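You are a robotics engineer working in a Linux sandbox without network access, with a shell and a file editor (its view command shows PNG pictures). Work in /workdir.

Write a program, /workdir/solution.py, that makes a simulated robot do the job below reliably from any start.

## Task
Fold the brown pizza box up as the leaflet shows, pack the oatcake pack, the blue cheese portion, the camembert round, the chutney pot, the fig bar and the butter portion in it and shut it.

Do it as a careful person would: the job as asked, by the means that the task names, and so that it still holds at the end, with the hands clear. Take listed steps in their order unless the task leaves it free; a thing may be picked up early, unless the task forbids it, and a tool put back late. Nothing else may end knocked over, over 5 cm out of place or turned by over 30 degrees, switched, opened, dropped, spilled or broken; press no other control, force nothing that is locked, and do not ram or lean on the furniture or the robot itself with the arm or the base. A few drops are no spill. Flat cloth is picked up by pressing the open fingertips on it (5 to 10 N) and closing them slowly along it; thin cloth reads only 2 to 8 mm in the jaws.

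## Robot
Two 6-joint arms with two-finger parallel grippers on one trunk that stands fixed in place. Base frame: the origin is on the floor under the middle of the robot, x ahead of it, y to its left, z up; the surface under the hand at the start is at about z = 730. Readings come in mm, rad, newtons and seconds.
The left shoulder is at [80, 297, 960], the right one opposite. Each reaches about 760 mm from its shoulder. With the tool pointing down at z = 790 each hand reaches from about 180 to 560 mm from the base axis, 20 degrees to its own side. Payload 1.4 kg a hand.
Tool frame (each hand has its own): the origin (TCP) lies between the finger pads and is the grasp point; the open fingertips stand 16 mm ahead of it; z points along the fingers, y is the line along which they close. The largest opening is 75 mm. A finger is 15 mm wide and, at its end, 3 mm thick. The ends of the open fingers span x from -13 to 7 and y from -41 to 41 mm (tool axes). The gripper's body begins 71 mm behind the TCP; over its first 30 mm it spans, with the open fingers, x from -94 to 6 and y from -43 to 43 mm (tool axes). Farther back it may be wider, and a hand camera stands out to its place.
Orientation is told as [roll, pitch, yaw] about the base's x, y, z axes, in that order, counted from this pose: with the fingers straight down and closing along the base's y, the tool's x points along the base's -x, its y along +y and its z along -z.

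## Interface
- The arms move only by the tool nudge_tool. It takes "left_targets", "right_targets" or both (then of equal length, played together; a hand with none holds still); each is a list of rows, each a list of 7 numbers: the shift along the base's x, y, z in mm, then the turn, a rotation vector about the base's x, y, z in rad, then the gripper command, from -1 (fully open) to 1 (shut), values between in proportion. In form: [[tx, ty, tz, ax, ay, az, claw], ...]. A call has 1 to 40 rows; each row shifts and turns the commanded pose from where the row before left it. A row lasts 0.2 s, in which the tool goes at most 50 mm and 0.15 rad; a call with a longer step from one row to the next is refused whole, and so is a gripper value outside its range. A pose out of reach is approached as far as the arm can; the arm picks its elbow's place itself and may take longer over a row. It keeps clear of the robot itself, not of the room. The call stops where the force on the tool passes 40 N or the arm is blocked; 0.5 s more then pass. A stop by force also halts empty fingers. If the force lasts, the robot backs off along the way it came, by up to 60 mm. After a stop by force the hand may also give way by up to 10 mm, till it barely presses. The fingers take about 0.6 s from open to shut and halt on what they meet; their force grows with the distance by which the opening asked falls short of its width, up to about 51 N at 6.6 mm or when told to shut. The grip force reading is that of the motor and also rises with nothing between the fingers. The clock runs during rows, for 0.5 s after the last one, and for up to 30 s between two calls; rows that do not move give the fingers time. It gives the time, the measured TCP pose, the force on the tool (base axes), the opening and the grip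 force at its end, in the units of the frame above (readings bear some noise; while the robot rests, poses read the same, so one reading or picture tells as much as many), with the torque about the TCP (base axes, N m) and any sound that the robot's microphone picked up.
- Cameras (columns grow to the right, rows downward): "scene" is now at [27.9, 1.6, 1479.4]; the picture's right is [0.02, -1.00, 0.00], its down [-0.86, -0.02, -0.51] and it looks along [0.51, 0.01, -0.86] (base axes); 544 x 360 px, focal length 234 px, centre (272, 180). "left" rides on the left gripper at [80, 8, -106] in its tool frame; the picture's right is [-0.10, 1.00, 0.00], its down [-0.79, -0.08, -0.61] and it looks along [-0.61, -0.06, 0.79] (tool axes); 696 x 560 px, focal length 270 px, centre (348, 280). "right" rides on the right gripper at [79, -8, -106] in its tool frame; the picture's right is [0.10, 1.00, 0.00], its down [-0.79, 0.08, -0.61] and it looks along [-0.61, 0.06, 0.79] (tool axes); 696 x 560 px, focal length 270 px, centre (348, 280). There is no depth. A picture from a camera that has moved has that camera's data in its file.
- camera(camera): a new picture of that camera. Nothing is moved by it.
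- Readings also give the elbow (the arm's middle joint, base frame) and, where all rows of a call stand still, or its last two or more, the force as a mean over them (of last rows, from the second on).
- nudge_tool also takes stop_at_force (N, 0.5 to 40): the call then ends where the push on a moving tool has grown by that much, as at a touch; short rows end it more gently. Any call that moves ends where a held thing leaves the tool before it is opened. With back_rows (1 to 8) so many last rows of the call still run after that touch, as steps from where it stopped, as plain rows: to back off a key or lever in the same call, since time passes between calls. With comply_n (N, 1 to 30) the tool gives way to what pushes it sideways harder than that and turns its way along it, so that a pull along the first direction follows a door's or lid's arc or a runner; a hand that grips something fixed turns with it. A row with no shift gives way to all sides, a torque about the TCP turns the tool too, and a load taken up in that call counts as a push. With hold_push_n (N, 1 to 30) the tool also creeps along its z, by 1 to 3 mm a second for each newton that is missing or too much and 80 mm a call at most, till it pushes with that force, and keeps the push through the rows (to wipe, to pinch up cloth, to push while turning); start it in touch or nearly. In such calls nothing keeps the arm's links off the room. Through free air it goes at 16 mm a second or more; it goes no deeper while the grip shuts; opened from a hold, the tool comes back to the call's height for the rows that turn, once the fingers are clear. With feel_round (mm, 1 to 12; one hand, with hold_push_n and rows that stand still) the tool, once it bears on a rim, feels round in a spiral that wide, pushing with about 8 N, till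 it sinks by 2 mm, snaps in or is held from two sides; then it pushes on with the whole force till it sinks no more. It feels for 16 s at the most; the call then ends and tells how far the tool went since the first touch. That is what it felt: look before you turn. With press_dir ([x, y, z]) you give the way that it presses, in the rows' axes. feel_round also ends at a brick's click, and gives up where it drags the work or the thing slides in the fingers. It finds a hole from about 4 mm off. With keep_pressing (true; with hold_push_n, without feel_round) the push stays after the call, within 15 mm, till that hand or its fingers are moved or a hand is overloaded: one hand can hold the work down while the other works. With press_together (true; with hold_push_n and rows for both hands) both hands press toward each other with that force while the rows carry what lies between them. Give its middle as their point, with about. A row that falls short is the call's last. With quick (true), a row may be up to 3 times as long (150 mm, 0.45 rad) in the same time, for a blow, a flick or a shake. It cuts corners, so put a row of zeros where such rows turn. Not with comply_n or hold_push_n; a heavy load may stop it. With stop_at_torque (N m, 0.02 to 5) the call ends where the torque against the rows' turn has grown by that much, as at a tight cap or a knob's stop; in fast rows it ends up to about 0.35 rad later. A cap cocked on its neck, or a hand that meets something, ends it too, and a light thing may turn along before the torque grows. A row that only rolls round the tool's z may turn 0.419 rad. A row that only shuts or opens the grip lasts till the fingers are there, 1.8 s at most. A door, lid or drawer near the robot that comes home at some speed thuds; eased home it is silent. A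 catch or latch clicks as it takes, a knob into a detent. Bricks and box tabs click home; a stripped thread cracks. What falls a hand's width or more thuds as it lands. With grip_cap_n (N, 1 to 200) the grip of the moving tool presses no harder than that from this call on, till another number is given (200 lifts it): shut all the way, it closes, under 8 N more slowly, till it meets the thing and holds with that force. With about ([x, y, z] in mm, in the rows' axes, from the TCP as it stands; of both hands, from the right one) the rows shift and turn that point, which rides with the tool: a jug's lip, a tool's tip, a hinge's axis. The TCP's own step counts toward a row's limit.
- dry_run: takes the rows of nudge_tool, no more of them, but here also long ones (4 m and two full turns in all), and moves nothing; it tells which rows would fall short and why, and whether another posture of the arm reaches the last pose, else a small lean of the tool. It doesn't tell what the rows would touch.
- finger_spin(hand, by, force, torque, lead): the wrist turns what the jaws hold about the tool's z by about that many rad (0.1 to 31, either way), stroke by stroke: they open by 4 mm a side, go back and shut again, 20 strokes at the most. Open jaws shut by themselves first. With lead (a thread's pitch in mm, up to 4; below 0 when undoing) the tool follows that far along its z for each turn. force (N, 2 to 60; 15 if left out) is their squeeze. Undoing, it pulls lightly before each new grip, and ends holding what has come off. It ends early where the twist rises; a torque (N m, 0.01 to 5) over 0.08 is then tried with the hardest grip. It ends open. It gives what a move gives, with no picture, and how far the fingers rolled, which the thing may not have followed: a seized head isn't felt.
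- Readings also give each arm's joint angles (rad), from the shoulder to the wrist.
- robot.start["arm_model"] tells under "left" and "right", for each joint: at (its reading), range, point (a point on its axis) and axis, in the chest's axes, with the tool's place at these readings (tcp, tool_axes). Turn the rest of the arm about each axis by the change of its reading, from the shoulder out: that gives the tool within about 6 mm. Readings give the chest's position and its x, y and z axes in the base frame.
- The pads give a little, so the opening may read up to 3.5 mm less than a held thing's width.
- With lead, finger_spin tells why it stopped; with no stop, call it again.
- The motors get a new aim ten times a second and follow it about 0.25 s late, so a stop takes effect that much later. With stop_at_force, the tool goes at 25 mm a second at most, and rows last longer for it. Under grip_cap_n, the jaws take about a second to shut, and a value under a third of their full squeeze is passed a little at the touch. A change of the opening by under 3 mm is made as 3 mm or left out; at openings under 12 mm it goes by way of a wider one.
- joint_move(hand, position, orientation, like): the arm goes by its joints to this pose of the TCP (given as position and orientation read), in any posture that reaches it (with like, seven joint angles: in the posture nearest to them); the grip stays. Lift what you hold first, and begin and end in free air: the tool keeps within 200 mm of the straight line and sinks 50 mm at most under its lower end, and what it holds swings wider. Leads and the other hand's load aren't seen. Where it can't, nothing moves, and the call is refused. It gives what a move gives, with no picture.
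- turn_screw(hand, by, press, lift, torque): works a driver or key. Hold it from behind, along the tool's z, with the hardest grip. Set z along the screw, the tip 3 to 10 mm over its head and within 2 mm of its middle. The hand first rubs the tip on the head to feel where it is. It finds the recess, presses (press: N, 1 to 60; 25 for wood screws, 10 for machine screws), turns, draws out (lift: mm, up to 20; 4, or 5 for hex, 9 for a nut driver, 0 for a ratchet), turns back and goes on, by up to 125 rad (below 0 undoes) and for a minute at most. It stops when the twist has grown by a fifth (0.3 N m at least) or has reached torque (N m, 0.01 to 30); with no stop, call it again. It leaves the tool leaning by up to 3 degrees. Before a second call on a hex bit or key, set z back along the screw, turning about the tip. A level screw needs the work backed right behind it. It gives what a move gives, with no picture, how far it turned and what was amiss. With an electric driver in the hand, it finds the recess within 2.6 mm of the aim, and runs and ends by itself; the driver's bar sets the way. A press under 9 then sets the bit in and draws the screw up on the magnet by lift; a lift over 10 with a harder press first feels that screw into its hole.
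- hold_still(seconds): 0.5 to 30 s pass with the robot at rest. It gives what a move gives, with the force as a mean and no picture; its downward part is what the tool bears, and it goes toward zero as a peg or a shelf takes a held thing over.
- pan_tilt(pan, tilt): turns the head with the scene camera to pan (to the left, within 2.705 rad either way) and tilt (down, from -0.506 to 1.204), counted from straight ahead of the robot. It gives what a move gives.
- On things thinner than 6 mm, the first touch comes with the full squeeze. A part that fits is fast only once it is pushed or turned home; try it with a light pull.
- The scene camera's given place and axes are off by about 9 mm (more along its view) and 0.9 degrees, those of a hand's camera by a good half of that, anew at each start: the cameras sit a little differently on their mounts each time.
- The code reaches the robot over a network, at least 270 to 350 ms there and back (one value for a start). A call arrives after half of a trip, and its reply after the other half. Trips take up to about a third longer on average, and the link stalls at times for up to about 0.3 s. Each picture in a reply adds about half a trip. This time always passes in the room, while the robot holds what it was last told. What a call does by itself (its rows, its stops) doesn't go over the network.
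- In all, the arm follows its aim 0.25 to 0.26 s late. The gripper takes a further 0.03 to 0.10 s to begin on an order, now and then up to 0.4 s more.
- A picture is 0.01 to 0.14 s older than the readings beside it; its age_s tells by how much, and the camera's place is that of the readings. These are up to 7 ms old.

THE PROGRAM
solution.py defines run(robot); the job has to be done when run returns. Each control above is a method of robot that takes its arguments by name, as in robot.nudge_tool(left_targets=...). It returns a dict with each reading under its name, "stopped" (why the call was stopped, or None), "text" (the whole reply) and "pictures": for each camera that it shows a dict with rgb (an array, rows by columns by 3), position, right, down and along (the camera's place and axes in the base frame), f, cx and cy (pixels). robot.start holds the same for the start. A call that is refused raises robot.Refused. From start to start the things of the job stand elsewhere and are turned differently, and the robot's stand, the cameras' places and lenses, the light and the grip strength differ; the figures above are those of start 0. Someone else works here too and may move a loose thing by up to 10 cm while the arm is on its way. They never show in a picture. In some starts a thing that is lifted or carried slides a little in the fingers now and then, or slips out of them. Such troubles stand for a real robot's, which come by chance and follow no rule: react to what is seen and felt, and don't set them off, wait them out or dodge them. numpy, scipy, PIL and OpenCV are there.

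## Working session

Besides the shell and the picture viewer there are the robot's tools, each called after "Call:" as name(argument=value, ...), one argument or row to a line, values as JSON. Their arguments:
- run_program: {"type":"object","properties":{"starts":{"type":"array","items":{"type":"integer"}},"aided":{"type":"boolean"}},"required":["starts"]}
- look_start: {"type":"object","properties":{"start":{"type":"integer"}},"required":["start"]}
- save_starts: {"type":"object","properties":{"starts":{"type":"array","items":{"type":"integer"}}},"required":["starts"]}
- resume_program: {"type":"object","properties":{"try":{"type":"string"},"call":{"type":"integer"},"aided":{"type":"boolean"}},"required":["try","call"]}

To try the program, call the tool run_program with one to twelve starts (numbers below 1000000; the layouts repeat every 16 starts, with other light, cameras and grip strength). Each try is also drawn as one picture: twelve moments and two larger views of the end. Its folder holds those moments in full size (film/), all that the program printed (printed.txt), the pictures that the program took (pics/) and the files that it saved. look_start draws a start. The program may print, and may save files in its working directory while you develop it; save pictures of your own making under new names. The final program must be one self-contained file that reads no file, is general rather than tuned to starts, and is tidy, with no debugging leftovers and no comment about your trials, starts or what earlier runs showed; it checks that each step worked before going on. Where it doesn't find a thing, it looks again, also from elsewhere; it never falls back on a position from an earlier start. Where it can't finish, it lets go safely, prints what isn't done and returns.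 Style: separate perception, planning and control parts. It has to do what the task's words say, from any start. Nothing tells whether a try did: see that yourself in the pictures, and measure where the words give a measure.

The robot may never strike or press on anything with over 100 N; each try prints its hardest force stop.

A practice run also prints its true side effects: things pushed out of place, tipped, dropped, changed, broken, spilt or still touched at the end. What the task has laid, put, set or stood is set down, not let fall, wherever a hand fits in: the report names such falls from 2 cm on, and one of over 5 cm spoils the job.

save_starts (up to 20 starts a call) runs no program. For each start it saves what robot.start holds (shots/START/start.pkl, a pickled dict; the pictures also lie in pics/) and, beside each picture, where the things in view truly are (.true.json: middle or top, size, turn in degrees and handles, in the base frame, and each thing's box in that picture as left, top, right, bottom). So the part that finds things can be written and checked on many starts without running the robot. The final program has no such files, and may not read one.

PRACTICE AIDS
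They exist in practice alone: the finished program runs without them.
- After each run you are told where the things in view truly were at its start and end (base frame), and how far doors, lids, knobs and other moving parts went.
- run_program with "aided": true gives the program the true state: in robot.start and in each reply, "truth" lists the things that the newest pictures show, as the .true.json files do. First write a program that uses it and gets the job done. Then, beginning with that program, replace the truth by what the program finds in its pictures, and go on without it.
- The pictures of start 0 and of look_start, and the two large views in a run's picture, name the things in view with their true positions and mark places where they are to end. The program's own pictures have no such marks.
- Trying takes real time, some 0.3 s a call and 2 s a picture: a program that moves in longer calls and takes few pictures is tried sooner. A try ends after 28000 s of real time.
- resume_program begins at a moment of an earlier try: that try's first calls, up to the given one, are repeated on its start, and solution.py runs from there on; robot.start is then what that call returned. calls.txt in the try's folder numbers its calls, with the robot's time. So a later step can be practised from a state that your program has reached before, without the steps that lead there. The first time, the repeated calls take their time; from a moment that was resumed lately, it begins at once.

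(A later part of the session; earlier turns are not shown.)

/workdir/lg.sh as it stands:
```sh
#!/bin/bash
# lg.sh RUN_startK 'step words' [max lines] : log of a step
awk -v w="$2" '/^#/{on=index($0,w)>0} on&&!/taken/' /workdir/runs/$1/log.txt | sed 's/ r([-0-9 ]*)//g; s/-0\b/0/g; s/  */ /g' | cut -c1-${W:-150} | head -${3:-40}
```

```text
truly, parts that move: brown pizza box right side turns from 90 (shut) to 0 (open) degrees: 0 at the start, 0 to 138.4 on the way, 89.8 at the end; brown pizza box right back ear turns from 90 (shut) to 0 (open) degrees: 0 at the start, -6 to 150.3 on the way, 85.2 at the end; brown pizza box right front ear turns from 90 (shut) to 0 (open) degrees: -0 at the start, -5.8 to 150.5 on the way, 89.6 at the end; brown pizza box right lid wing turns from 90 (shut) to 0 (open) degrees: 0 at the start, 0 to 141.1 on the way, 84 at the end; brown pizza box back wall turns from 90 (shut) to 0 (open) degrees: -0 at the start, -1.6 to 28.1 on the way, 28.1 at the end; brown pizza box front wall turns from 90 (shut) to 0 (open) degrees: -0 at the start, -1.2 to 90.6 on the way, 89.5 at the end; brown pizza box wall top turns from 90 (shut) to 0 (open) degrees: -0 at the start, -0.2 to 98.4 on the way, 82.9 at the end; brown pizza box inner wall turns from 90 (shut) to 0 (open) degrees: 0 at the start, 0 to 112 on the way, 96.2 at the end
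Not done: pack the foods; shut the lid

start 131: the program ran to its end; ended at 1120 s after 389 calls; force stops 0; side effects: none; picture: runs/064_start131/film.png
truly, at the start (base frame, mm): brown pizza box middle [419.0, -136.0, 731.0], turned -179.0 degrees; oatcake pack middle [337.0, 185.0, 743.0], turned -85.0 degrees; brown pizza box inside top [419.0, -138.0, 733.0], turned -179.0 degrees; blue cheese portion middle [344.0, 109.0, 742.0], turned -85.0 degrees; camembert round middle [422.0, 192.0, 743.0], turned -85.0 degrees; chutney pot middle [428.0, 116.0, 743.0], turned -85.0 degrees; fig bar middle [506.0, 199.0, 742.0], turned -85.0 degrees; butter portion middle [513.0, 124.0, 742.0], turned -85.0 degrees; steel tray middle [425.0, 154.0, 736.0], turned -85.0 degrees; brown pizza box right side middle [300.0, -139.0, 731.0], turned to 0.0 degrees (shut 90.0, open 0.0); brown pizza box right front ear middle [297.0, -15.0, 731.0], turned to -0.0 degrees (shut 90.0, open 0.0); brown pizza box inner wall middle [414.0, 43.0, 731.0], turned to 0.0 degrees (shut 90.0, open 0.0); brown pizza box front wall middle [415.0, -13.0, 731.0], turned to -0.0 degrees (shut 90.0, open 0.0); brown pizza box wall top middle [415.0, 15.0, 731.0], turned to -0.0 degrees (shut 90.0, open 0.0); brown pizza box right back ear middle [303.0, -263.0, 731.0], turned to 0.0 degrees (shut 90.0, open 0.0); brown pizza box back wall middle [422.0, -260.0, 731.0], turned to -0.0 degrees (shut 90.0, open 0.0)
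truly, at the end (base frame, mm): brown pizza box middle [421.0, -96.0, 731.0], turned 178.0 degrees; brown pizza box inside top [421.0, -98.0, 733.0], turned 178.0 degrees; brown pizza box back wall middle [418.0, -196.0, 756.0], turned to 87.5 degrees (shut 90.0, open 0.0); brown pizza box right back ear middle [351.0, -190.0, 756.0], turned to 89.4 degrees (shut 90.0, open 0.0); brown pizza box lid middle [421.0, -103.0, 779.0], turned to 93.5 degrees (shut 90.0, open 0.0); brown pizza box right lid wing middle [331.0, -98.0, 760.0], turned to 88.7 degrees (shut 90.0, open 0.0); brown pizza box right side middle [327.0, -93.0, 756.0], turned to 89.5 degrees (shut 90.0, open 0.0); brown pizza box left side middle [515.0, -99.0, 756.0], turned to 89.5 degrees (shut 90.0, open 0.0); steel tray middle [425.0, 156.0, 736.0], turned -86.0 degrees; brown pizza box wall top middle [424.0, 0.0, 781.0], turned to 83.9 degrees (shut 90.0, open 0.0); brown pizza box lid flap middle [424.0, -9.0, 757.0], turned to 86.3 degrees (shut 90.0, open 0.0); brown pizza box inner wall middle [424.0, -4.0, 757.0], turned to 95.2 degrees (shut 90.0, open 0.0); brown pizza box right front ear middle [359.0, 2.0, 756.0], turned to 89.6 degrees (shut 90.0, open 0.0); brown pizza box front wall middle [424.0, 3.0, 756.0], turned to 89.4 degrees (shut 90.0, open 0.0); pizza box leaflet middle [717.0, -280.0, 863.0], turned -85.0 degrees; red napkin middle [665.0, 298.0, 747.0], its own corners [[644.0, 402.0, 731.0], [572.0, 285.0, 735.0], [656.0, 154.0, 756.0], [767.0, 354.0, 731.0]], 35% lying open
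truly, parts that move: brown pizza box right side turns from 90 (shut) to 0 (open) degrees: 0 at the start, 0 to 137.7 on the way, 89.5 at the end; brown pizza box right front ear turns from 90 (shut) to 0 (open) degrees: -0 at the start, -4.6 to 151.2 on the way, 89.6 at the end; brown pizza box inner wall turns from 90 (shut) to 0 (open) degrees: 0 at the start, 0 to 106.8 on the way, 95.2 at the end; brown pizza box front wall turns from 90 (shut) to 0 (open) degrees: -0 at the start, -1.7 to 90.7 on the way, 89.4 at the end; brown pizza box wall top turns from 90 (shut) to 0 (open) degrees: -0 at the start, -0.2 to 96.9 on the way, 83.9 at the end; brown pizza box right back ear turns from 90 (shut) to 0 (open) degrees: 0 at the start, -4.8 to 150.3 on the way, 89.4 at the end; brown pizza box back wall turns from 90 (shut) to 0 (open) degrees: -0 at the start, -1.3 to 90.5 on the way, 87.5 at the end; brown pizza box left side turns from 90 (shut) to 0 (open) degrees: 0 at the start, 0 to 147.8 on the way, 89.5 at the end
The box is folded, packed and shut.

start 132: the program ran to its end; ended at 1117 s after 394 calls; force stops 2, the hardest at 40 N; side effects: none; picture: runs/064_start132/film.png
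truly, at the start (base frame, mm): brown pizza box middle [508.0, -145.0, 731.0], turned -178.0 degrees; oatcake pack middle [455.0, 142.0, 743.0], turned 18.0 degrees; brown pizza box inside top [508.0, -147.0, 733.0], turned -178.0 degrees; blue cheese portion middle [528.0, 166.0, 742.0], turned 18.0 degrees; camembert round middle [429.0, 223.0, 743.0], turned 18.0 degrees; chutney pot middle [501.0, 247.0, 743.0], turned 18.0 degrees; fig bar middle [402.0, 304.0, 742.0], turned 18.0 degrees; butter portion middle [475.0, 328.0, 742.0], turned 18.0 degrees; brown pizza box right front ear middle [384.0, -25.0, 731.0], turned to -0.0 degrees (shut 90.0, open 0.0); brown pizza box right side middle [389.0, -150.0, 731.0], turned to 0.0 degrees (shut 90.0, open 0.0); brown pizza box wall top middle [502.0, 6.0, 731.0], turned to -0.0 degrees (shut 90.0, open 0.0); brown pizza box inner wall middle [501.0, 33.0, 731.0], turned to 0.0 degrees (shut 90.0, open 0.0); brown pizza box front wall middle [503.0, -22.0, 731.0], turned to -0.0 degrees (shut 90.0, open 0.0); brown pizza box right back ear middle [394.0, -273.0, 731.0], turned to 0.0 degrees (shut 90.0, open 0.0); steel tray middle [465.0, 235.0, 736.0], turned 18.0 degrees; brown pizza box left front ear middle [621.0, -16.0, 731.0], turned to -0.0 degrees (shut 90.0, open 0.0)
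truly, at the end (base frame, mm): brown pizza box middle [448.0, -80.0, 731.0], turned 178.0 degrees; brown pizza box inside top [448.0, -82.0, 733.0], turned 178.0 degrees; brown pizza box right back ear middle [378.0, -174.0, 756.0], turned to 89.6 degrees (shut 90.0, open 0.0); brown pizza box back wall middle [445.0, -179.0, 756.0], turned to 90.0 degrees (shut 90.0, open 0.0); brown pizza box lid middle [448.0, -85.0, 777.0], turned to 92.0 degrees (shut 90.0, open 0.0); steel tray middle [465.0, 235.0, 736.0], turned 18.0 degrees; brown pizza box right lid wing middle [359.0, -79.0, 758.0], turned to 89.2 degrees (shut 90.0, open 0.0); brown pizza box right side middle [354.0, -77.0, 756.0], turned to 89.8 degrees (shut 90.0, open 0.0); brown pizza box left side middle [543.0, -84.0, 756.0], turned to 89.4 degrees (shut 90.0, open 0.0); brown pizza box wall top middle [452.0, 16.0, 781.0], turned to 82.4 degrees (shut 90.0, open 0.0); brown pizza box inner wall middle [452.0, 12.0, 757.0], turned to 96.7 degrees (shut 90.0, open 0.0); brown pizza box front wall middle [452.0, 19.0, 756.0], turned to 89.5 degrees (shut 90.0, open 0.0)
truly, parts that move: brown pizza box right front ear turns from 90 (shut) to 0 (open) degrees: -0 at the start, -6.1 to 150.8 on the way, 89.6 at the end; brown pizza box right side turns from 90 (shut) to 0 (open) degrees: 0 at the start, 0 to 138.6 on the way, 89.8 at the end; brown pizza box wall top turns from 90 (shut) to 0 (open) degrees: -0 at the start, -0.1 to 97.3 on the way, 82.4 at the end; brown pizza box inner wall turns from 90 (shut) to 0 (open) degrees: 0 at the start, -0.1 to 110.9 on the way, 96.7 at the end; brown pizza box front wall turns from 90 (shut) to 0 (open) degrees: -0 at the start, -1.2 to 90.6 on the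 way, 89.5 at the end; brown pizza box right back ear turns from 90 (shut) to 0 (open) degrees: 0 at the start, -6.3 to 149.6 on the way, 89.6 at the end; brown pizza box left front ear turns from 90 (shut) to 0 (open) degrees: -0 at the start, -26.7 to 146.9 on the way, 89.6 at the end; brown pizza box right lid wing turns from 90 (shut) to 0 (open) degrees: 0 at the start, 0 to 151 on the way, 89.2 at the end
The box is folded, packed and shut.

start 133: the program ran to its end; ended at 1256 s after 451 calls; force stops 1, the hardest at 40 N; side effects: none; picture: runs/064_start133/film.png
truly, at the start (base frame, mm): brown pizza box middle [394.0, -192.0, 731.0], turned 174.0 degrees; oatcake pack middle [305.0, 111.0, 743.0], turned 9.0 degrees; brown pizza box inside top [394.0, -194.0, 733.0], turned 174.0 degrees; blue cheese portion middle [380.0, 122.0, 742.0], turned 9.0 degrees; camembert round middle [293.0, 195.0, 743.0], turned 9.0 degrees; chutney pot middle [368.0, 206.0, 743.0], turned 9.0 degrees; fig bar middle [280.0, 279.0, 742.0], turned 9.0 degrees; butter portion middle [355.0, 290.0, 742.0], turned 9.0 degrees; brown pizza box right front ear middle [290.0, -54.0, 731.0], turned to -0.0 degrees (shut 90.0, open 0.0); brown pizza box right side middle [276.0, -179.0, 731.0], turned to 0.0 degrees (shut 90.0, open 0.0); steel tray middle [330.0, 201.0, 736.0], turned 9.0 degrees; brown pizza box front wall middle [408.0, -69.0, 731.0], turned to -0.0 degrees (shut 90.0, open 0.0); brown pizza box wall top middle [411.0, -41.0, 731.0], turned to -0.0 degrees (shut 90.0, open 0.0); brown pizza box inner wall middle [414.0, -14.0, 731.0], turned to 0.0 degrees (shut 90.0, open 0.0); brown pizza box right back ear middle [262.0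, -301.0, 731.0], turned to 0.0 degrees (shut 90.0, open 0.0); brown pizza box left front ear middle [526.0, -81.0, 731.0], turned to -0.0 degrees (shut 90.0, open 0.0)
truly, at the end (base frame, mm): brown pizza box middle [418.0, -85.0, 731.0], turned 179.0 degrees; brown pizza box inside top [418.0, -86.0, 733.0], turned 179.0 degrees; brown pizza box back wall middle [416.0, -184.0, 756.0], turned to 90.3 degrees (shut 90.0, open 0.0); brown pizza box right back ear middle [349.0, -179.0, 756.0], turned to 90.4 degrees (shut 90.0, open 0.0); steel tray middle [330.0, 201.0, 736.0], turned 9.0 degrees; brown pizza box lid middle [418.0, -89.0, 777.0], turned to 91.7 degrees (shut 90.0, open 0.0); brown pizza box right lid wing middle [328.0, -85.0, 758.0], turned to 89.1 degrees (shut 90.0, open 0.0); brown pizza box right side middle [323.0, -83.0, 756.0], turned to 89.4 degrees (shut 90.0, open 0.0); brown pizza box left side middle [512.0, -87.0, 756.0], turned to 89.4 degrees (shut 90.0, open 0.0); brown pizza box wall top middle [420.0, 11.0, 781.0], turned to 83.6 degrees (shut 90.0, open 0.0); brown pizza box lid flap middle [420.0, 4.0, 754.0], turned to 88.7 degrees (shut 90.0, open 0.0); brown pizza box inner wall middle [420.0, 7.0, 757.0], turned to 95.5 degrees (shut 90.0, open 0.0); red napkin middle [615.0, 348.0, 747.0], its own corners [[594.0, 452.0, 731.0], [521.0, 336.0, 735.0], [606.0, 204.0, 756.0], [717.0, 404.0, 731.0]], 35% lying open; brown pizza box right front ear middle [355.0, 12.0, 756.0], turned to 89.6 degrees (shut 90.0, open 0.0); brown pizza box front wall middle [420.0, 15.0, 756.0], turned to 89.4 degrees (shut 90.0, open 0.0); pizza box leaflet middle [723.0, -93.0, 863.0], turned -73.0 degrees
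truly, parts that move: brown pizza box right front ear turns from 90 (shut) to 0 (open) degrees: -0 at the start, -3.9 to 150.5 on the way, 89.6 at the end; brown pizza box right side turns from 90 (shut) to 0 (open) degrees: 0 at the start, 0 to 137.2 on the way, 89.4 at the end; brown pizza box front wall turns from 90 (shut) to 0 (open) degrees: -0 at the start, -2.7 to 90.7 on the way, 89.4 at the end; brown pizza box wall top turns from 90 (shut) to 0 (open) degrees: -0 at the start, -0.1 to 97 on the way, 83.6 at the end; brown pizza box inner wall turns from 90 (shut) to 0 (open) degrees: 0 at the start, 0 to 109.6 on the way, 95.5 at the end; brown pizza box right back ear turns from 90 (shut) to 0 (open) degrees: 0 at the start, -4 to 150.3 on the way, 90.4 at the end; brown pizza box left front ear turns from 90 (shut) to 0 (open) degrees: -0 at the start, -27.4 to 150.2 on the way, 89.6 at the end; brown pizza box back wall turns from 90 (shut) to 0 (open) degrees: -0 at the start, -1.2 to 90.5 on the way, 90.3 at the end
The box is folded, packed and shut.

start 134: the program ran to its end; ended at 1319 s after 475 calls; force stops 1, the hardest at 40 N; side effects: none; picture: runs/064_start134/film.png
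truly, at the start (base frame, mm): brown pizza box middle [533.0, -262.0, 731.0], turned 170.0 degrees; oatcake pack middle [445.0, 153.0, 743.0], turned -100.0 degrees; brown pizza box inside top [533.0, -264.0, 733.0], turned 170.0 degrees; blue cheese portion middle [432.0, 78.0, 742.0], turned -100.0 degrees; camembert round middle [529.0, 138.0, 743.0], turned -100.0 degrees; chutney pot middle [516.0, 63.0, 743.0], turned -100.0 degrees; fig bar middle [613.0, 123.0, 742.0], turned -100.0 degrees; butter portion middle [599.0, 49.0, 742.0], turned -100.0 degrees; brown pizza box right front ear middle [439.0, -118.0, 731.0], turned to -0.0 degrees (shut 90.0, open 0.0); brown pizza box right side middle [416.0, -241.0, 731.0], turned to 0.0 degrees (shut 90.0, open 0.0); brown pizza box right back ear middle [394.0, -362.0, 731.0], turned to 0.0 degrees (shut 90.0, open 0.0); brown pizza box front wall middle [555.0, -141.0, 731.0], turned to -0.0 degrees (shut 90.0, open 0.0); brown pizza box wall top middle [560.0, -113.0, 731.0], turned to -0.0 degrees (shut 90.0, open 0.0); brown pizza box inner wall middle [565.0, -86.0, 731.0], turned to 0.0 degrees (shut 90.0, open 0.0); brown pizza box back wall middle [511.0, -384.0, 731.0], turned to -0.0 degrees (shut 90.0, open 0.0); steel tray middle [522.0, 101.0, 736.0], turned -100.0 degrees
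truly, at the end (base frame, mm): brown pizza box middle [455.0, -148.0, 731.0], turned 179.0 degrees; oatcake pack middle [400.0, -106.0, 742.0], turned -1.0 degrees; brown pizza box inside top [455.0, -150.0, 733.0], turned 179.0 degrees; blue cheese portion middle [506.0, -191.0, 741.0], turned 178.0 degrees; camembert round middle [453.0, -184.0, 742.0], turned -102.0 degrees; chutney pot middle [503.0, -107.0, 742.0], turned -145.0 degrees; fig bar middle [401.0, -186.0, 741.0], turned 178.0 degrees; butter portion middle [451.0, -113.0, 741.0], turned 179.0 degrees; brown pizza box lid flap middle [454.0, -214.0, 950.0], turned to 84.1 degrees (shut 90.0, open 0.0); brown pizza box right lid wing middle [364.0, -235.0, 860.0], turned to 89.6 degrees (shut 90.0, open 0.0); brown pizza box lid middle [454.0, -256.0, 861.0], turned to 51.8 degrees (shut 90.0, open 0.0); brown pizza box left lid wing middle [544.0, -238.0, 860.0], turned to 89.1 degrees (shut 90.0, open 0.0); brown pizza box right back ear middle [387.0, -244.0, 756.0], turned to 87.0 degrees (shut 90.0, open 0.0); brown pizza box back wall middle [453.0, -262.0, 751.0], turned to 51.5 degrees (shut 90.0, open 0.0); brown pizza box right side middle [361.0, -146.0, 756.0], turned to 89.8 degrees (shut 90.0, open 0.0); brown pizza box left back ear middle [521.0, -247.0, 756.0], turned to 86.3 degrees (shut 90.0, open 0.0)
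truly, parts that move: brown pizza box right front ear turns from 90 (shut) to 0 (open) degrees: -0 at the start, -5.8 to 150.8 on the way, 89.6 at the end; brown pizza box right side turns from 90 (shut) to 0 (open) degrees: 0 at the start, 0 to 138.4 on the way, 89.8 at the end; brown pizza box right back ear turns from 90 (shut) to 0 (open) degrees: 0 at the start, -6 to 150 on the way, 87 at the end; brown pizza box front wall turns from 90 (shut) to 0 (open) degrees: -0 at the start, -1.6 to 90.6 on the way, 89.5 at the end; brown pizza box wall top turns from 90 (shut) to 0 (open) degrees: -0 at the start, -0.1 to 97.9 on the way, 83.1 at the end; brown pizza box inner wall turns from 90 (shut) to 0 (open) degrees: 0 at the start, -0.1 to 109.8 on the way, 96 at the end; brown pizza box back wall turns from 90 (shut) to 0 (open) degrees: -0 at the start, -2 to 90.5 on the way, 51.5 at the end; brown pizza box right lid wing turns from 90 (shut) to 0 (open) degrees: 0 at the start, 0 to 151 on the way, 89.6 at the end
Not done: shut the lid

start 135: the program ran to its end; ended at 1415 s after 534 calls; force stops 0; side effects: none; picture: runs/064_start135/film.png
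truly, at the start (base frame, mm): brown pizza box middle [512.0, -208.0, 731.0], turned 167.0 degrees; oatcake pack middle [430.0, 197.0, 743.0], turned -99.0 degrees; brown pizza box inside top [511.0, -209.0, 733.0], turned 167.0 degrees; blue cheese portion middle [418.0, 122.0, 742.0], turned -99.0 degrees; camembert round middle [514.0, 183.0, 743.0], turned -99.0 degrees; chutney pot middle [502.0, 109.0, 743.0], turned -99.0 degrees; fig bar middle [598.0, 170.0, 742.0], turned -99.0 degrees; butter portion middle [586.0, 95.0, 742.0], turned -99.0 degrees; brown pizza box right side middle [396.0, -181.0, 731.0], turned to 0.0 degrees (shut 90.0, open 0.0); brown pizza box right front ear middle [424.0, -59.0, 731.0], turned to -0.0 degrees (shut 90.0, open 0.0); brown pizza box right back ear middle [369.0, -301.0, 731.0], turned to 0.0 degrees (shut 90.0, open 0.0); brown pizza box front wall middle [540.0, -87.0, 731.0], turned to -0.0 degrees (shut 90.0, open 0.0); brown pizza box wall top middle [546.0, -60.0, 731.0], turned to -0.0 degrees (shut 90.0, open 0.0); brown pizza box inner wall middle [552.0, -33.0, 731.0], turned to 0.0 degrees (shut 90.0, open 0.0); brown pizza box back wall middle [484.0, -328.0, 731.0], turned to -0.0 degrees (shut 90.0, open 0.0); steel tray middle [508.0, 146.0, 736.0], turned -99.0 degrees
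truly, at the end (base frame, mm): brown pizza box middle [450.0, -143.0, 731.0], turned 179.0 degrees; oatcake pack middle [504.0, -108.0, 742.0], turned -6.0 degrees; brown pizza box inside top [450.0, -145.0, 733.0], turned 179.0 degrees; chutney pot middle [451.0, -103.0, 742.0], turned -121.0 degrees; fig bar middle [399.0, -178.0, 741.0], turned -180.0 degrees; butter portion middle [397.0, -100.0, 741.0], turned 179.0 degrees; brown pizza box lid middle [450.0, -171.0, 833.0], turned to 63.4 degrees (shut 90.0, open 0.0); brown pizza box right lid wing middle [360.0, -155.0, 818.0], turned to 87.4 degrees (shut 90.0, open 0.0); brown pizza box lid flap middle [452.0, -79.0, 870.0], turned to 80.0 degrees (shut 90.0, open 0.0); brown pizza box right back ear middle [382.0, -238.0, 756.0], turned to 89.1 degrees (shut 90.0, open 0.0); brown pizza box back wall middle [448.0, -246.0, 756.0], turned to 82.8 degrees (shut 90.0, open 0.0); brown pizza box right side middle [356.0, -142.0, 756.0], turned to 89.5 degrees (shut 90.0, open 0.0); brown pizza box left side middle [545.0, -145.0, 756.0], turned to 88.9 degrees (shut 90.0, open 0.0); brown pizza box wall top middle [452.0, -47.0, 781.0], turned to 80.8 degrees (shut 90.0, open 0.0); brown pizza box inner wall middle [452.0, -51.0, 757.0], turned to 98.2 degrees (shut 90.0, open 0.0); brown pizza box front wall middle [452.0, -44.0, 756.0], turned to 89.5 degrees (shut 90.0, open 0.0)
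truly, parts that move: brown pizza box right side turns from 90 (shut) to 0 (open) degrees: 0 at the start, 0 to 138.3 on the way, 89.5 at the end; brown pizza box right front ear turns from 90 (shut) to 0 (open) degrees: -0 at the start, -5.5 to 149.7 on the way, 89.6 at the end; brown pizza box right back ear turns from 90 (shut) to 0 (open) degrees: 0 at the start, -5.7 to 150.3 on the way, 89.1 at the end; brown pizza box front wall turns from 90 (shut) to 0 (open) degrees: -0 at the start, -1 to 90.6 on the way, 89.5 at the end; brown pizza box wall top turns from 90 (shut) to 0 (open) degrees: -0 at the start, -0.1 to 98.6 on the way, 80.8 at the end; brown pizza box inner wall turns from 90 (shut) to 0 (open) degrees: 0 at the start, 0 to 110.3 on the way, 98.2 at the end; brown pizza box back wall turns from 90 (shut) to 0 (open) degrees: -0 at the start, -1.2 to 90.5 on the way, 82.8 at the end; brown pizza box right lid wing turns from 90 (shut) to 0 (open) degrees: 0 at the start, 0 to 143.9 on the way, 87.4 at the end
Not done: shut the lid

start 136: the program ran to its end; ended at 1101 s after 371 calls; force stops 1, the hardest at 40 N; side effects: none; picture: runs/064_start136/film.png
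truly, at the start (base frame, mm): brown pizza box middle [470.0, -182.0, 731.0], turned 173.0 degrees; oatcake pack middle [525.0, 261.0, 743.0], turned 144.0 degrees; brown pizza box inside top [469.0, -183.0, 733.0], turned 173.0 degrees; blue cheese portion middle [463.0, 305.0, 742.0], turned 144.0 degrees; camembert round middle [476.0, 192.0, 743.0], turned 144.0 degrees; chutney pot middle [414.0, 236.0, 743.0], turned 144.0 degrees; fig bar middle [426.0, 123.0, 742.0], turned 144.0 degrees; butter portion middle [365.0, 167.0, 742.0], turned 144.0 degrees; brown pizza box right front ear middle [368.0, -42.0, 731.0], turned to -0.0 degrees (shut 90.0, open 0.0); brown pizza box right side middle [352.0, -166.0, 731.0], turned to 0.0 degrees (shut 90.0, open 0.0); brown pizza box front wall middle [486.0, -59.0, 731.0], turned to -0.0 degrees (shut 90.0, open 0.0); brown pizza box wall top middle [489.0, -31.0, 731.0], turned to -0.0 degrees (shut 90.0, open 0.0); brown pizza box inner wall middle [493.0, -4.0, 731.0], turned to 0.0 degrees (shut 90.0, open 0.0); brown pizza box right back ear middle [336.0, -288.0, 731.0], turned to 0.0 degrees (shut 90.0, open 0.0); steel tray middle [445.0, 214.0, 736.0], turned 144.0 degrees; brown pizza box back wall middle [453.0, -304.0, 731.0], turned to -0.0 degrees (shut 90.0, open 0.0)
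truly, at the end (base frame, mm): brown pizza box middle [416.0, -79.0, 731.0], turned 179.0 degrees; brown pizza box back wall middle [413.0, -179.0, 756.0], turned to 87.3 degrees (shut 90.0, open 0.0); brown pizza box right back ear middle [347.0, -173.0, 756.0], turned to 89.4 degrees (shut 90.0, open 0.0); brown pizza box lid middle [415.0, -86.0, 782.0], turned to 91.8 degrees (shut 90.0, open 0.0); steel tray middle [445.0, 214.0, 736.0], turned 144.0 degrees; brown pizza box right lid wing middle [326.0, -80.0, 763.0], turned to 89.9 degrees (shut 90.0, open 0.0); brown pizza box right side middle [322.0, -77.0, 756.0], turned to 89.9 degrees (shut 90.0, open 0.0); brown pizza box left side middle [510.0, -81.0, 756.0], turned to 89.5 degrees (shut 90.0, open 0.0); brown pizza box wall top middle [418.0, 17.0, 781.0], turned to 84.4 degrees (shut 90.0, open 0.0); brown pizza box lid flap middle [418.0, 9.0, 763.0], turned to 87.7 degrees (shut 90.0, open 0.0); brown pizza box inner wall middle [418.0, 13.0, 757.0], turned to 94.7 degrees (shut 90.0, open 0.0); brown pizza box right front ear middle [353.0, 18.0, 756.0], turned to 89.6 degrees (shut 90.0, open 0.0); brown pizza box front wall middle [418.0, 20.0, 756.0], turned to 89.4 degrees (shut 90.0, open 0.0)
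truly, parts that move: brown pizza box right front ear turns from 90 (shut) to 0 (open) degrees: -0 at the start, -8.6 to 150.5 on the way, 89.6 at the end; brown pizza box right side turns from 90 (shut) to 0 (open) degrees: 0 at the start, 0 to 140.1 on the way, 89.9 at the end; brown pizza box front wall turns from 90 (shut) to 0 (open) degrees: -0 at the start, -0.6 to 90.7 on the way, 89.4 at the end; brown pizza box wall top turns from 90 (shut) to 0 (open) degrees: -0 at the start, -0.2 to 97.8 on the way, 84.4 at the end; brown pizza box inner wall turns from 90 (shut) to 0 (open) degrees: 0 at the start, 0 to 112.1 on the way, 94.7 at the end; brown pizza box right back ear turns from 90 (shut) to 0 (open) degrees: 0 at the start, -8.9 to 149.7 on the way, 89.4 at the end; brown pizza box back wall turns from 90 (shut) to 0 (open) degrees: -0 at the start, -1.6 to 90.5 on the way, 87.3 at the end; brown pizza box right lid wing turns from 90 (shut) to 0 (open) degrees: 0 at the start, 0 to 152.2 on the way, 89.9 at the end
The box is folded, packed and shut.

start 137: the program ran to its end; ended at 1257 s after 454 calls; force stops 2, the hardest at 40 N; side effects: none; picture: runs/064_start137/film.png
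truly, at the start (base frame, mm): brown pizza box middle [461.0, -306.0, 731.0], turned 179.0 degrees; oatcake pack middle [402.0, 14.0, 743.0], turned -9.0 degrees; brown pizza box inside top [461.0, -308.0, 733.0], turned 179.0 degrees; blue cheese portion middle [477.0, 2.0, 742.0], turned -9.0 degrees; camembert round middle [415.0, 98.0, 743.0], turned -9.0 degrees; chutney pot middle [491.0, 86.0, 743.0], turned -9.0 degrees; fig bar middle [429.0, 182.0, 742.0], turned -9.0 degrees; butter portion middle [504.0, 170.0, 742.0], turned -9.0 degrees; brown pizza box right front ear middle [346.0, -178.0, 731.0], turned to -0.0 degrees (shut 90.0, open 0.0); brown pizza box right side middle [342.0, -303.0, 731.0], turned to 0.0 degrees (shut 90.0, open 0.0); brown pizza box front wall middle [464.0, -182.0, 731.0], turned to -0.0 degrees (shut 90.0, open 0.0); brown pizza box wall top middle [465.0, -155.0, 731.0], turned to -0.0 degrees (shut 90.0, open 0.0); brown pizza box inner wall middle [465.0, -127.0, 731.0], turned to 0.0 degrees (shut 90.0, open 0.0); brown pizza box right back ear middle [339.0, -426.0, 731.0], turned to 0.0 degrees (shut 90.0, open 0.0); brown pizza box left front ear middle [582.0, -184.0, 731.0], turned to -0.0 degrees (shut 90.0, open 0.0); brown pizza box back wall middle [458.0, -430.0, 731.0], turned to -0.0 degrees (shut 90.0, open 0.0)
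truly, at the end (base frame, mm): brown pizza box middle [416.0, -219.0, 731.0], turned 177.0 degrees; oatcake pack middle [411.0, -259.0, 742.0], turned -3.0 degrees; brown pizza box inside top [416.0, -220.0, 733.0], turned 177.0 degrees; blue cheese portion middle [461.0, -262.0, 741.0], turned -3.0 degrees; camembert round middle [354.0, -256.0, 742.0], turned -45.0 degrees; chutney pot middle [465.0, -183.0, 742.0], turned -63.0 degrees; fig bar middle [362.0, -168.0, 741.0], turned -6.0 degrees; butter portion middle [419.0, -178.0, 741.0], turned -3.0 degrees; brown pizza box lid flap middle [412.0, -286.0, 957.0], turned to 65.9 degrees (shut 90.0, open 0.0); brown pizza box lid middle [410.0, -327.0, 862.0], turned to 51.6 degrees (shut 90.0, open 0.0); brown pizza box right lid wing middle [321.0, -302.0, 860.0], turned to 87.8 degrees (shut 90.0, open 0.0); brown pizza box left lid wing middle [501.0, -312.0, 860.0], turned to 87.4 degrees (shut 90.0, open 0.0); brown pizza box right back ear middle [344.0, -312.0, 756.0], turned to 86.9 degrees (shut 90.0, open 0.0); brown pizza box right side middle [322.0, -214.0, 756.0], turned to 89.7 degrees (shut 90.0, open 0.0); brown pizza box back wall middle [410.0, -333.0, 751.0], turned to 51.5 degrees (shut 90.0, open 0.0); brown pizza box wall top middle [421.0, -123.0, 781.0], turned to 81.3 degrees (shut 90.0, open 0.0)
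truly, parts that move: brown pizza box right front ear turns from 90 (shut) to 0 (open) degrees: -0 at the start, -4.3 to 150.1 on the way, 89.6 at the end; brown pizza box right side turns from 90 (shut) to 0 (open) degrees: 0 at the start, 0 to 137.4 on the way, 89.7 at the end; brown pizza box front wall turns from 90 (shut) to 0 (open) degrees: -0 at the start, -1.6 to 90.6 on the way, 89.5 at the end; brown pizza box wall top turns from 90 (shut) to 0 (open) degrees: -0 at the start, -0.2 to 98.1 on the way, 81.3 at the end; brown pizza box inner wall turns from 90 (shut) to 0 (open) degrees: 0 at the start, 0 to 111.8 on the way, 97.8 at the end; brown pizza box right back ear turns from 90 (shut) to 0 (open) degrees: 0 at the start, -4.4 to 150.9 on the way, 86.9 at the end; brown pizza box left front ear turns from 90 (shut) to 0 (open) degrees: -0 at the start, -28 to 149 on the way, 89.6 at the end; brown pizza box back wall turns from 90 (shut) to 0 (open) degrees: -0 at the start, -0.8 to 90 on the way, 51.5 at the end
Not done: shut the lid

start 140: the program ran to its end; ended at 1291 s after 478 calls; force stops 3, the hardest at 40 N; side effects: none; picture: runs/064_start140/film.png
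truly, at the start (base frame, mm): brown pizza box middle [507.0, -186.0, 731.0], turned -168.0 degrees; oatcake pack middle [484.0, 324.0, 743.0], turned -174.0 degrees; blue cheese portion middle [409.0, 317.0, 742.0], turned -174.0 degrees; camembert round middle [493.0, 240.0, 743.0], turned -174.0 degrees; chutney pot middle [417.0, 232.0, 743.0], turned -174.0 degrees; fig bar middle [501.0, 155.0, 742.0], turned -174.0 degrees; butter portion middle [425.0, 148.0, 742.0], turned -174.0 degrees; brown pizza box right front ear middle [366.0, -88.0, 731.0], turned to -0.0 degrees (shut 90.0, open 0.0); brown pizza box right side middle [391.0, -211.0, 731.0], turned to 0.0 degrees (shut 90.0, open 0.0); brown pizza box front wall middle [482.0, -65.0, 731.0], turned to -0.0 degrees (shut 90.0, open 0.0); brown pizza box wall top middle [476.0, -38.0, 731.0], turned to -0.0 degrees (shut 90.0, open 0.0); brown pizza box inner wall middle [471.0, -11.0, 731.0], turned to 0.0 degrees (shut 90.0, open 0.0); brown pizza box right back ear middle [417.0, -331.0, 731.0], turned to 0.0 degrees (shut 90.0, open 0.0); brown pizza box left front ear middle [598.0, -39.0, 731.0], turned to -0.0 degrees (shut 90.0, open 0.0); brown pizza box back wall middle [533.0, -307.0, 731.0], turned to -0.0 degrees (shut 90.0, open 0.0); brown pizza box left side middle [624.0, -162.0, 731.0], turned to 0.0 degrees (shut 90.0, open 0.0)
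truly, at the end (base frame, mm): brown pizza box middle [446.0, -114.0, 731.0], turned 177.0 degrees; oatcake pack middle [398.0, -146.0, 742.0], turned 177.0 degrees; brown pizza box inside top [446.0, -116.0, 733.0], turned 177.0 degrees; blue cheese portion middle [448.0, -72.0, 741.0], turned 177.0 degrees; camembert round middle [444.0, -154.0, 742.0], turned 144.0 degrees; chutney pot middle [500.0, -79.0, 742.0], turned 156.0 degrees; fig bar middle [398.0, -69.0, 741.0], turned 177.0 degrees; butter portion middle [498.0, -154.0, 741.0], turned 177.0 degrees; brown pizza box lid flap middle [443.0, -180.0, 950.0], turned to 83.8 degrees (shut 90.0, open 0.0); brown pizza box right lid wing middle [351.0, -198.0, 860.0], turned to 85.4 degrees (shut 90.0, open 0.0); brown pizza box lid middle [441.0, -222.0, 862.0], turned to 51.7 degrees (shut 90.0, open 0.0); steel tray middle [455.0, 236.0, 736.0], turned -174.0 degrees; brown pizza box right back ear middle [374.0, -208.0, 756.0], turned to 86.6 degrees (shut 90.0, open 0.0); brown pizza box back wall middle [440.0, -228.0, 751.0], turned to 51.6 degrees (shut 90.0, open 0.0); brown pizza box right side middle [352.0, -109.0, 756.0], turned to 89.3 degrees (shut 90.0, open 0.0); brown pizza box left side middle [540.0, -119.0, 756.0], turned to 89.1 degrees (shut 90.0, open 0.0)
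truly, parts that move: brown pizza box right front ear turns from 90 (shut) to 0 (open) degrees: -0 at the start, -6 to 150 on the way, 89.6 at the end; brown pizza box right side turns from 90 (shut) to 0 (open) degrees: 0 at the start, 0 to 138.5 on the way, 89.3 at the end; brown pizza box front wall turns from 90 (shut) to 0 (open) degrees: -0 at the start, -1.2 to 90.6 on the way, 89.4 at the end; brown pizza box wall top turns from 90 (shut) to 0 (open) degrees: -0 at the start, -0.1 to 98.3 on the way, 87.2 at the end; brown pizza box inner wall turns from 90 (shut) to 0 (open) degrees: 0 at the start, 0 to 111.5 on the way, 91.9 at the end; brown pizza box right back ear turns from 90 (shut) to 0 (open) degrees: 0 at the start, -6.1 to 150.4 on the way, 86.6 at the end; brown pizza box left front ear turns from 90 (shut) to 0 (open) degrees: -0 at the start, -28 to 149.8 on the way, 89.6 at the end; brown pizza box back wall turns from 90 (shut) to 0 (open) degrees: -0 at the start, -1.4 to 90.5 on the way, 51.6 at the end
Not done: shut the lid

start 141: the program ran to its end; ended at 1424 s after 500 calls; force stops 2, the hardest at 40 N; side effects: graze oatcakes was dropped, not set down; oatcake pack was let fall 9 cm into its place; picture: runs/064_start141/film.png
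truly, at the start (base frame, mm): brown pizza box middle [414.0, -173.0, 731.0], turned -178.0 degrees; oatcake pack middle [392.0, 196.0, 743.0], turned -91.0 degrees; brown pizza box inside top [414.0, -175.0, 733.0], turned -178.0 degrees; blue cheese portion middle [391.0, 120.0, 742.0], turned -91.0 degrees; camembert round middle [477.0, 195.0, 743.0], turned -91.0 degrees; chutney pot middle [476.0, 119.0, 743.0], turned -91.0 degrees; fig bar middle [562.0, 193.0, 742.0], turned -91.0 degrees; butter portion middle [561.0, 117.0, 742.0], turned -91.0 degrees; brown pizza box right front ear middle [291.0, -52.0, 731.0], turned to -0.0 degrees (shut 90.0, open 0.0); brown pizza box right side middle [296.0, -177.0, 731.0], turned to -0.0 degrees (shut 90.0, open 0.0); brown pizza box front wall middle [410.0, -49.0, 731.0], turned to -0.0 degrees (shut 90.0, open 0.0); brown pizza box wall top middle [409.0, -22.0, 731.0], turned to -0.0 degrees (shut 90.0, open 0.0); brown pizza box inner wall middle [408.0, 6.0, 731.0], turned to 0.0 degrees (shut 90.0, open 0.0); brown pizza box right back ear middle [300.0, -300.0, 731.0], turned to 0.0 degrees (shut 90.0, open 0.0); brown pizza box left front ear middle [528.0, -44.0, 731.0], turned to -0.0 degrees (shut 90.0, open 0.0); brown pizza box back wall middle [418.0, -297.0, 731.0], turned to -0.0 degrees (shut 90.0, open 0.0)
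truly, at the end (base frame, mm): brown pizza box middle [428.0, -93.0, 731.0], turned 179.0 degrees; oatcake pack middle [397.0, 191.0, 743.0], turned -87.0 degrees; brown pizza box inside top [428.0, -95.0, 733.0], turned 179.0 degrees; blue cheese portion middle [477.0, -137.0, 741.0], turned 178.0 degrees; camembert round middle [425.0, -132.0, 742.0], turned -126.0 degrees; chutney pot middle [427.0, -62.0, 742.0], turned -111.0 degrees; fig bar middle [482.0, -60.0, 741.0], turned -1.0 degrees; butter portion middle [374.0, -132.0, 741.0], turned 179.0 degrees; brown pizza box lid flap middle [424.0, -400.0, 862.0], turned to 69.1 degrees (shut 90.0, open 0.0); brown pizza box right lid wing middle [335.0, -312.0, 817.0], turned to 89.7 degrees (shut 90.0, open 0.0); brown pizza box lid middle [425.0, -319.0, 798.0], turned to -1.7 degrees (shut 90.0, open 0.0); steel tray middle [477.0, 157.0, 736.0], turned -91.0 degrees; brown pizza box left lid wing middle [514.0, -314.0, 817.0], turned to 90.2 degrees (shut 90.0, open 0.0); brown pizza box wall top middle [429.0, 3.0, 781.0], turned to 84.4 degrees (shut 90.0, open 0.0); brown pizza box right back ear middle [360.0, -191.0, 756.0], turned to 84.7 degrees (shut 90.0, open 0.0); brown pizza box front wall middle [429.0, 6.0, 756.0], turned to 89.4 degrees (shut 90.0, open 0.0)
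truly, parts that move: brown pizza box right front ear turns from 90 (shut) to 0 (open) degrees: -0 at the start, -6.1 to 150.7 on the way, 89.6 at the end; brown pizza box right side turns from 90 (shut) to 0 (open) degrees: -0 at the start, -0 to 138.6 on the way, 89.5 at the end; brown pizza box front wall turns from 90 (shut) to 0 (open) degrees: -0 at the start, -2.8 to 90.6 on the way, 89.4 at the end; brown pizza box wall top turns from 90 (shut) to 0 (open) degrees: -0 at the start, -0.1 to 97.4 on the way, 84.4 at the end; brown pizza box inner wall turns from 90 (shut) to 0 (open) degrees: 0 at the start, 0 to 108.9 on the way, 94.8 at the end; brown pizza box right back ear turns from 90 (shut) to 0 (open) degrees: 0 at the start, -6.3 to 149.6 on the way, 84.7 at the end; brown pizza box left front ear turns from 90 (shut) to 0 (open) degrees: -0 at the start, -27.8 to 149.2 on the way, 89.6 at the end; brown pizza box back wall turns from 90 (shut) to 0 (open) degrees: -0 at the start, -1.7 to 29 on the way, 29 at the end
Not done: pack the foods; shut the lid
```

```bash
cd /workdir; for s in 128 129 131 132 133 136 134 135 137 140; do echo "$s: $(./lg.sh 064_start$s shut 400 | grep -E '^ =|INTERR|STOP' | sed 's/ (true / /; s/)//; s/^ = //' | cut -c1-50 | tr '\n' ';')"; done
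```

```text
128: lid 66.9 66.6;tucked False;lid 70.5 70.2;tucked False;lid 71.3 71.3;tucked False; INTERRUPTED the flap stays outside ['shut:1918', ;lid 70.0 69.7;tucked False;lid 70.3 70.1;tucked True;band 0;shut True tucked True;
129: lid 63.3 63.2;tucked True;band 2;shut True tucked True;
131: lid 69.5 69.2;tucked False;lid 74.5 74.2;tucked True;band 6;shut True tucked True;
132: lid 66.2 66.4;tucked True;band 0;shut True tucked True;
133: lid 66.7 66.1;tucked True;band 0;shut True tucked True;
136: lid 67.4 67.5;tucked True;band 7;shut True tucked True;
134: lid 69.6 69.6;tucked False;lid 69.2 69.0;tucked False;lid 69.1 68.7;tucked False; INTERRUPTED the flap stays outside ['shut:1918', ;lid 71.7 71.4;tucked False;lid 70.0 69.8;tucked False;lid 69.6 69.2;tucked False; INTERRUPTED the flap stays outside ['shut:1918', ;
135: lid 71.4 71.2;tucked False;lid 75.2 75.1;tucked False;lid 75.8 76.0;tucked False; INTERRUPTED the flap stays outside ['shut:1918', ;lid 74.2 73.6;tucked False;lid 74.8 74.7;tucked False;lid 74.4 74.8;tucked False; INTERRUPTED the flap stays outside ['shut:1918', ;
137: lid 70.0 69.5;tucked False;lid 69.8 71.9;tucked False;lid 69.2 70.8;tucked False; INTERRUPTED the flap stays outside ['shut:1918', ;lid 69.9 69.7;tucked False;lid 70.0 71.4;tucked False;lid 69.7 71.4;tucked False; INTERRUPTED the flap stays outside ['shut:1918', ;
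140: lid 69.3 69.1;tucked False;lid 72.4 72.0;tucked False;lid 72.7 72.5;tucked False; INTERRUPTED the flap stays outside ['shut:1918', ;lid 72.1 71.6;tucked False;lid 71.5 71.2;tucked False;lid 73.5 73.1;tucked False; INTERRUPTED the flap stays outside ['shut:1918', ;
```

```bash
cd /workdir; W=190 ./lg.sh 064_start134 shut 400 | sed -n '8,48p' | sed 's/ r([^)]*)//g; s/ w0 g0//g'
```

```text
 398 1132s R(-7 -103 186) e(-2 0 -4) f(1 1 0) w0 g43 | inner=97 lid=7 [457 -146 -1 t1]
 399 1134s L(-6 95 31) e(-1 0 5) f(0 1 -11) w9 g56 R(-6 -62 169) e(-1 -4 -7) f(1 2 -2) w0 g42 | rim=84 lid=16 [457 -146 -1 t1]
 > lower_lid
 > back_stop
 400 1141s L(-2 107 36) e(-2 4 -2) f(0 -3 -1) w0 g38 | [457 -140 -1]
 401 1143s R(-8 -30 147) e(-3 0 -5) f(1 2 -3) w0 g42 | lid=34 [457 -140 -1]
 402 1145s R(-9 -23 120) e(-4 1 -3) f(1 2 -4) w0 g42 | lid=46 [457 -141 -1]
 403 1147s R(-9 -33 93) e(-4 -4 -5) f(1 2 -5) w0 g42 | back=90 lid=57 [456 -143 -1]
 404 1149s R(-10 -45 75) e(-5 -4 -7) f(0 0 -4) w0 g42 | lid=68 [456 -144 -1]
 405 1152s L(-3 135 86) e(-3 0 -4) f(0 1 1) w0 g38 | NBE=90 [456 -144 -1]
 = lid 69.6 (true 69.6)
 > tuck_flap 70
 407 1154s L(-4 115 93) e(-4 0 -3) f(1 0 0) w0 g38 | [456 -144 -1]
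 408 1155s L(3 114 99) e(3 -2 3) f(0 0 0) w0 g38 | [456 -144 -1]
 409 1156s L(3 114 99) e(3 -2 3) f(0 0 -1) w0 g38 | [456 -144 -1]
 410 1158s L(-2 93 97) e(-2 2 1) f(0 -1 0) w0 g38 | flap=77 [456 -144 -1]
 411 1164s L(-7 81 48) e(-7 -1 -9) f(0 0 2) w0 g38 R(-9 -37 59) e(-4 5 0) f(1 4 -15) w0 g43 | lid=85 flap=138 [456 -143 -1]
 412 1166s R(-7 -50 77) e(-2 -8 -8) f(0 1 0) w0 g42 | back=85 lid=73 flap=81 [457 -145 -1]
 413 1168s L(-1 126 58) e(-1 1 -6) f(-1 1 1) w0 g38 | [457 -145 -1]
 = tucked False
 > lower_lid
 > back_stop
 414 1170s L(-4 102 39) e(-4 -1 1) f(0 -1 0) w0 g38 | [457 -145 -1]
 415 1172s R(-7 -50 77) e(-2 -7 -8) f(0 1 -1) w0 g42 | [457 -145 -1]
 416 1174s L(-1 136 86) e(-1 1 -4) f(-1 1 1) w0 g38 | [457 -145 -1]
 = lid 69.2 (true 69.0)
 > tuck_flap 69
 418 1176s L(-5 115 91) e(-5 0 -6) f(1 0 0) w0 g38 | [457 -145 -1]
 419 1178s L(-2 116 95) e(-2 0 -3) f(0 0 0) w0 g38 | [457 -145 -1]
 420 1180s L(-2 92 98) e(-2 1 1) f(0 -1 -1) w0 g38 | [457 -145 -1]
 421 1185s L(-7 81 47) e(-7 -2 -10) f(0 0 2) w0 g38 R(-8 -32 60) e(-3 10 1) f(0 3 -13) w0 g42 | back=90 lid=85 flap=138 [456 -145 -1]
 422 1187s R(-4 -50 77) e(1 -7 -8) f(-1 0 1) w0 g42 | back=85 lid=74 flap=82 [457 -146 -1]
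 423 1189s L(-1 126 58) e(-1 1 -6) f(-1 2 1) w0 g38 | [457 -146 -1]
 = tucked False
 > lower_lid
 > back_stop
 424 1192s L(-3 102 38) e(-3 -1 0) f(1 -1 -1) w0 g38 | [457 -146 -1]
 425 1193s R(-4 -50 77) e(1 -7 -8) f(0 0 0) w0 g42 | [457 -146 -1]
 426 1195s L(-1 136 86) e(-1 1 -4) f(-1 1 1) w0 g38 | [457 -146 -1]
 = lid 69.1 (true 68.7)
 > tuck_flap 69
```

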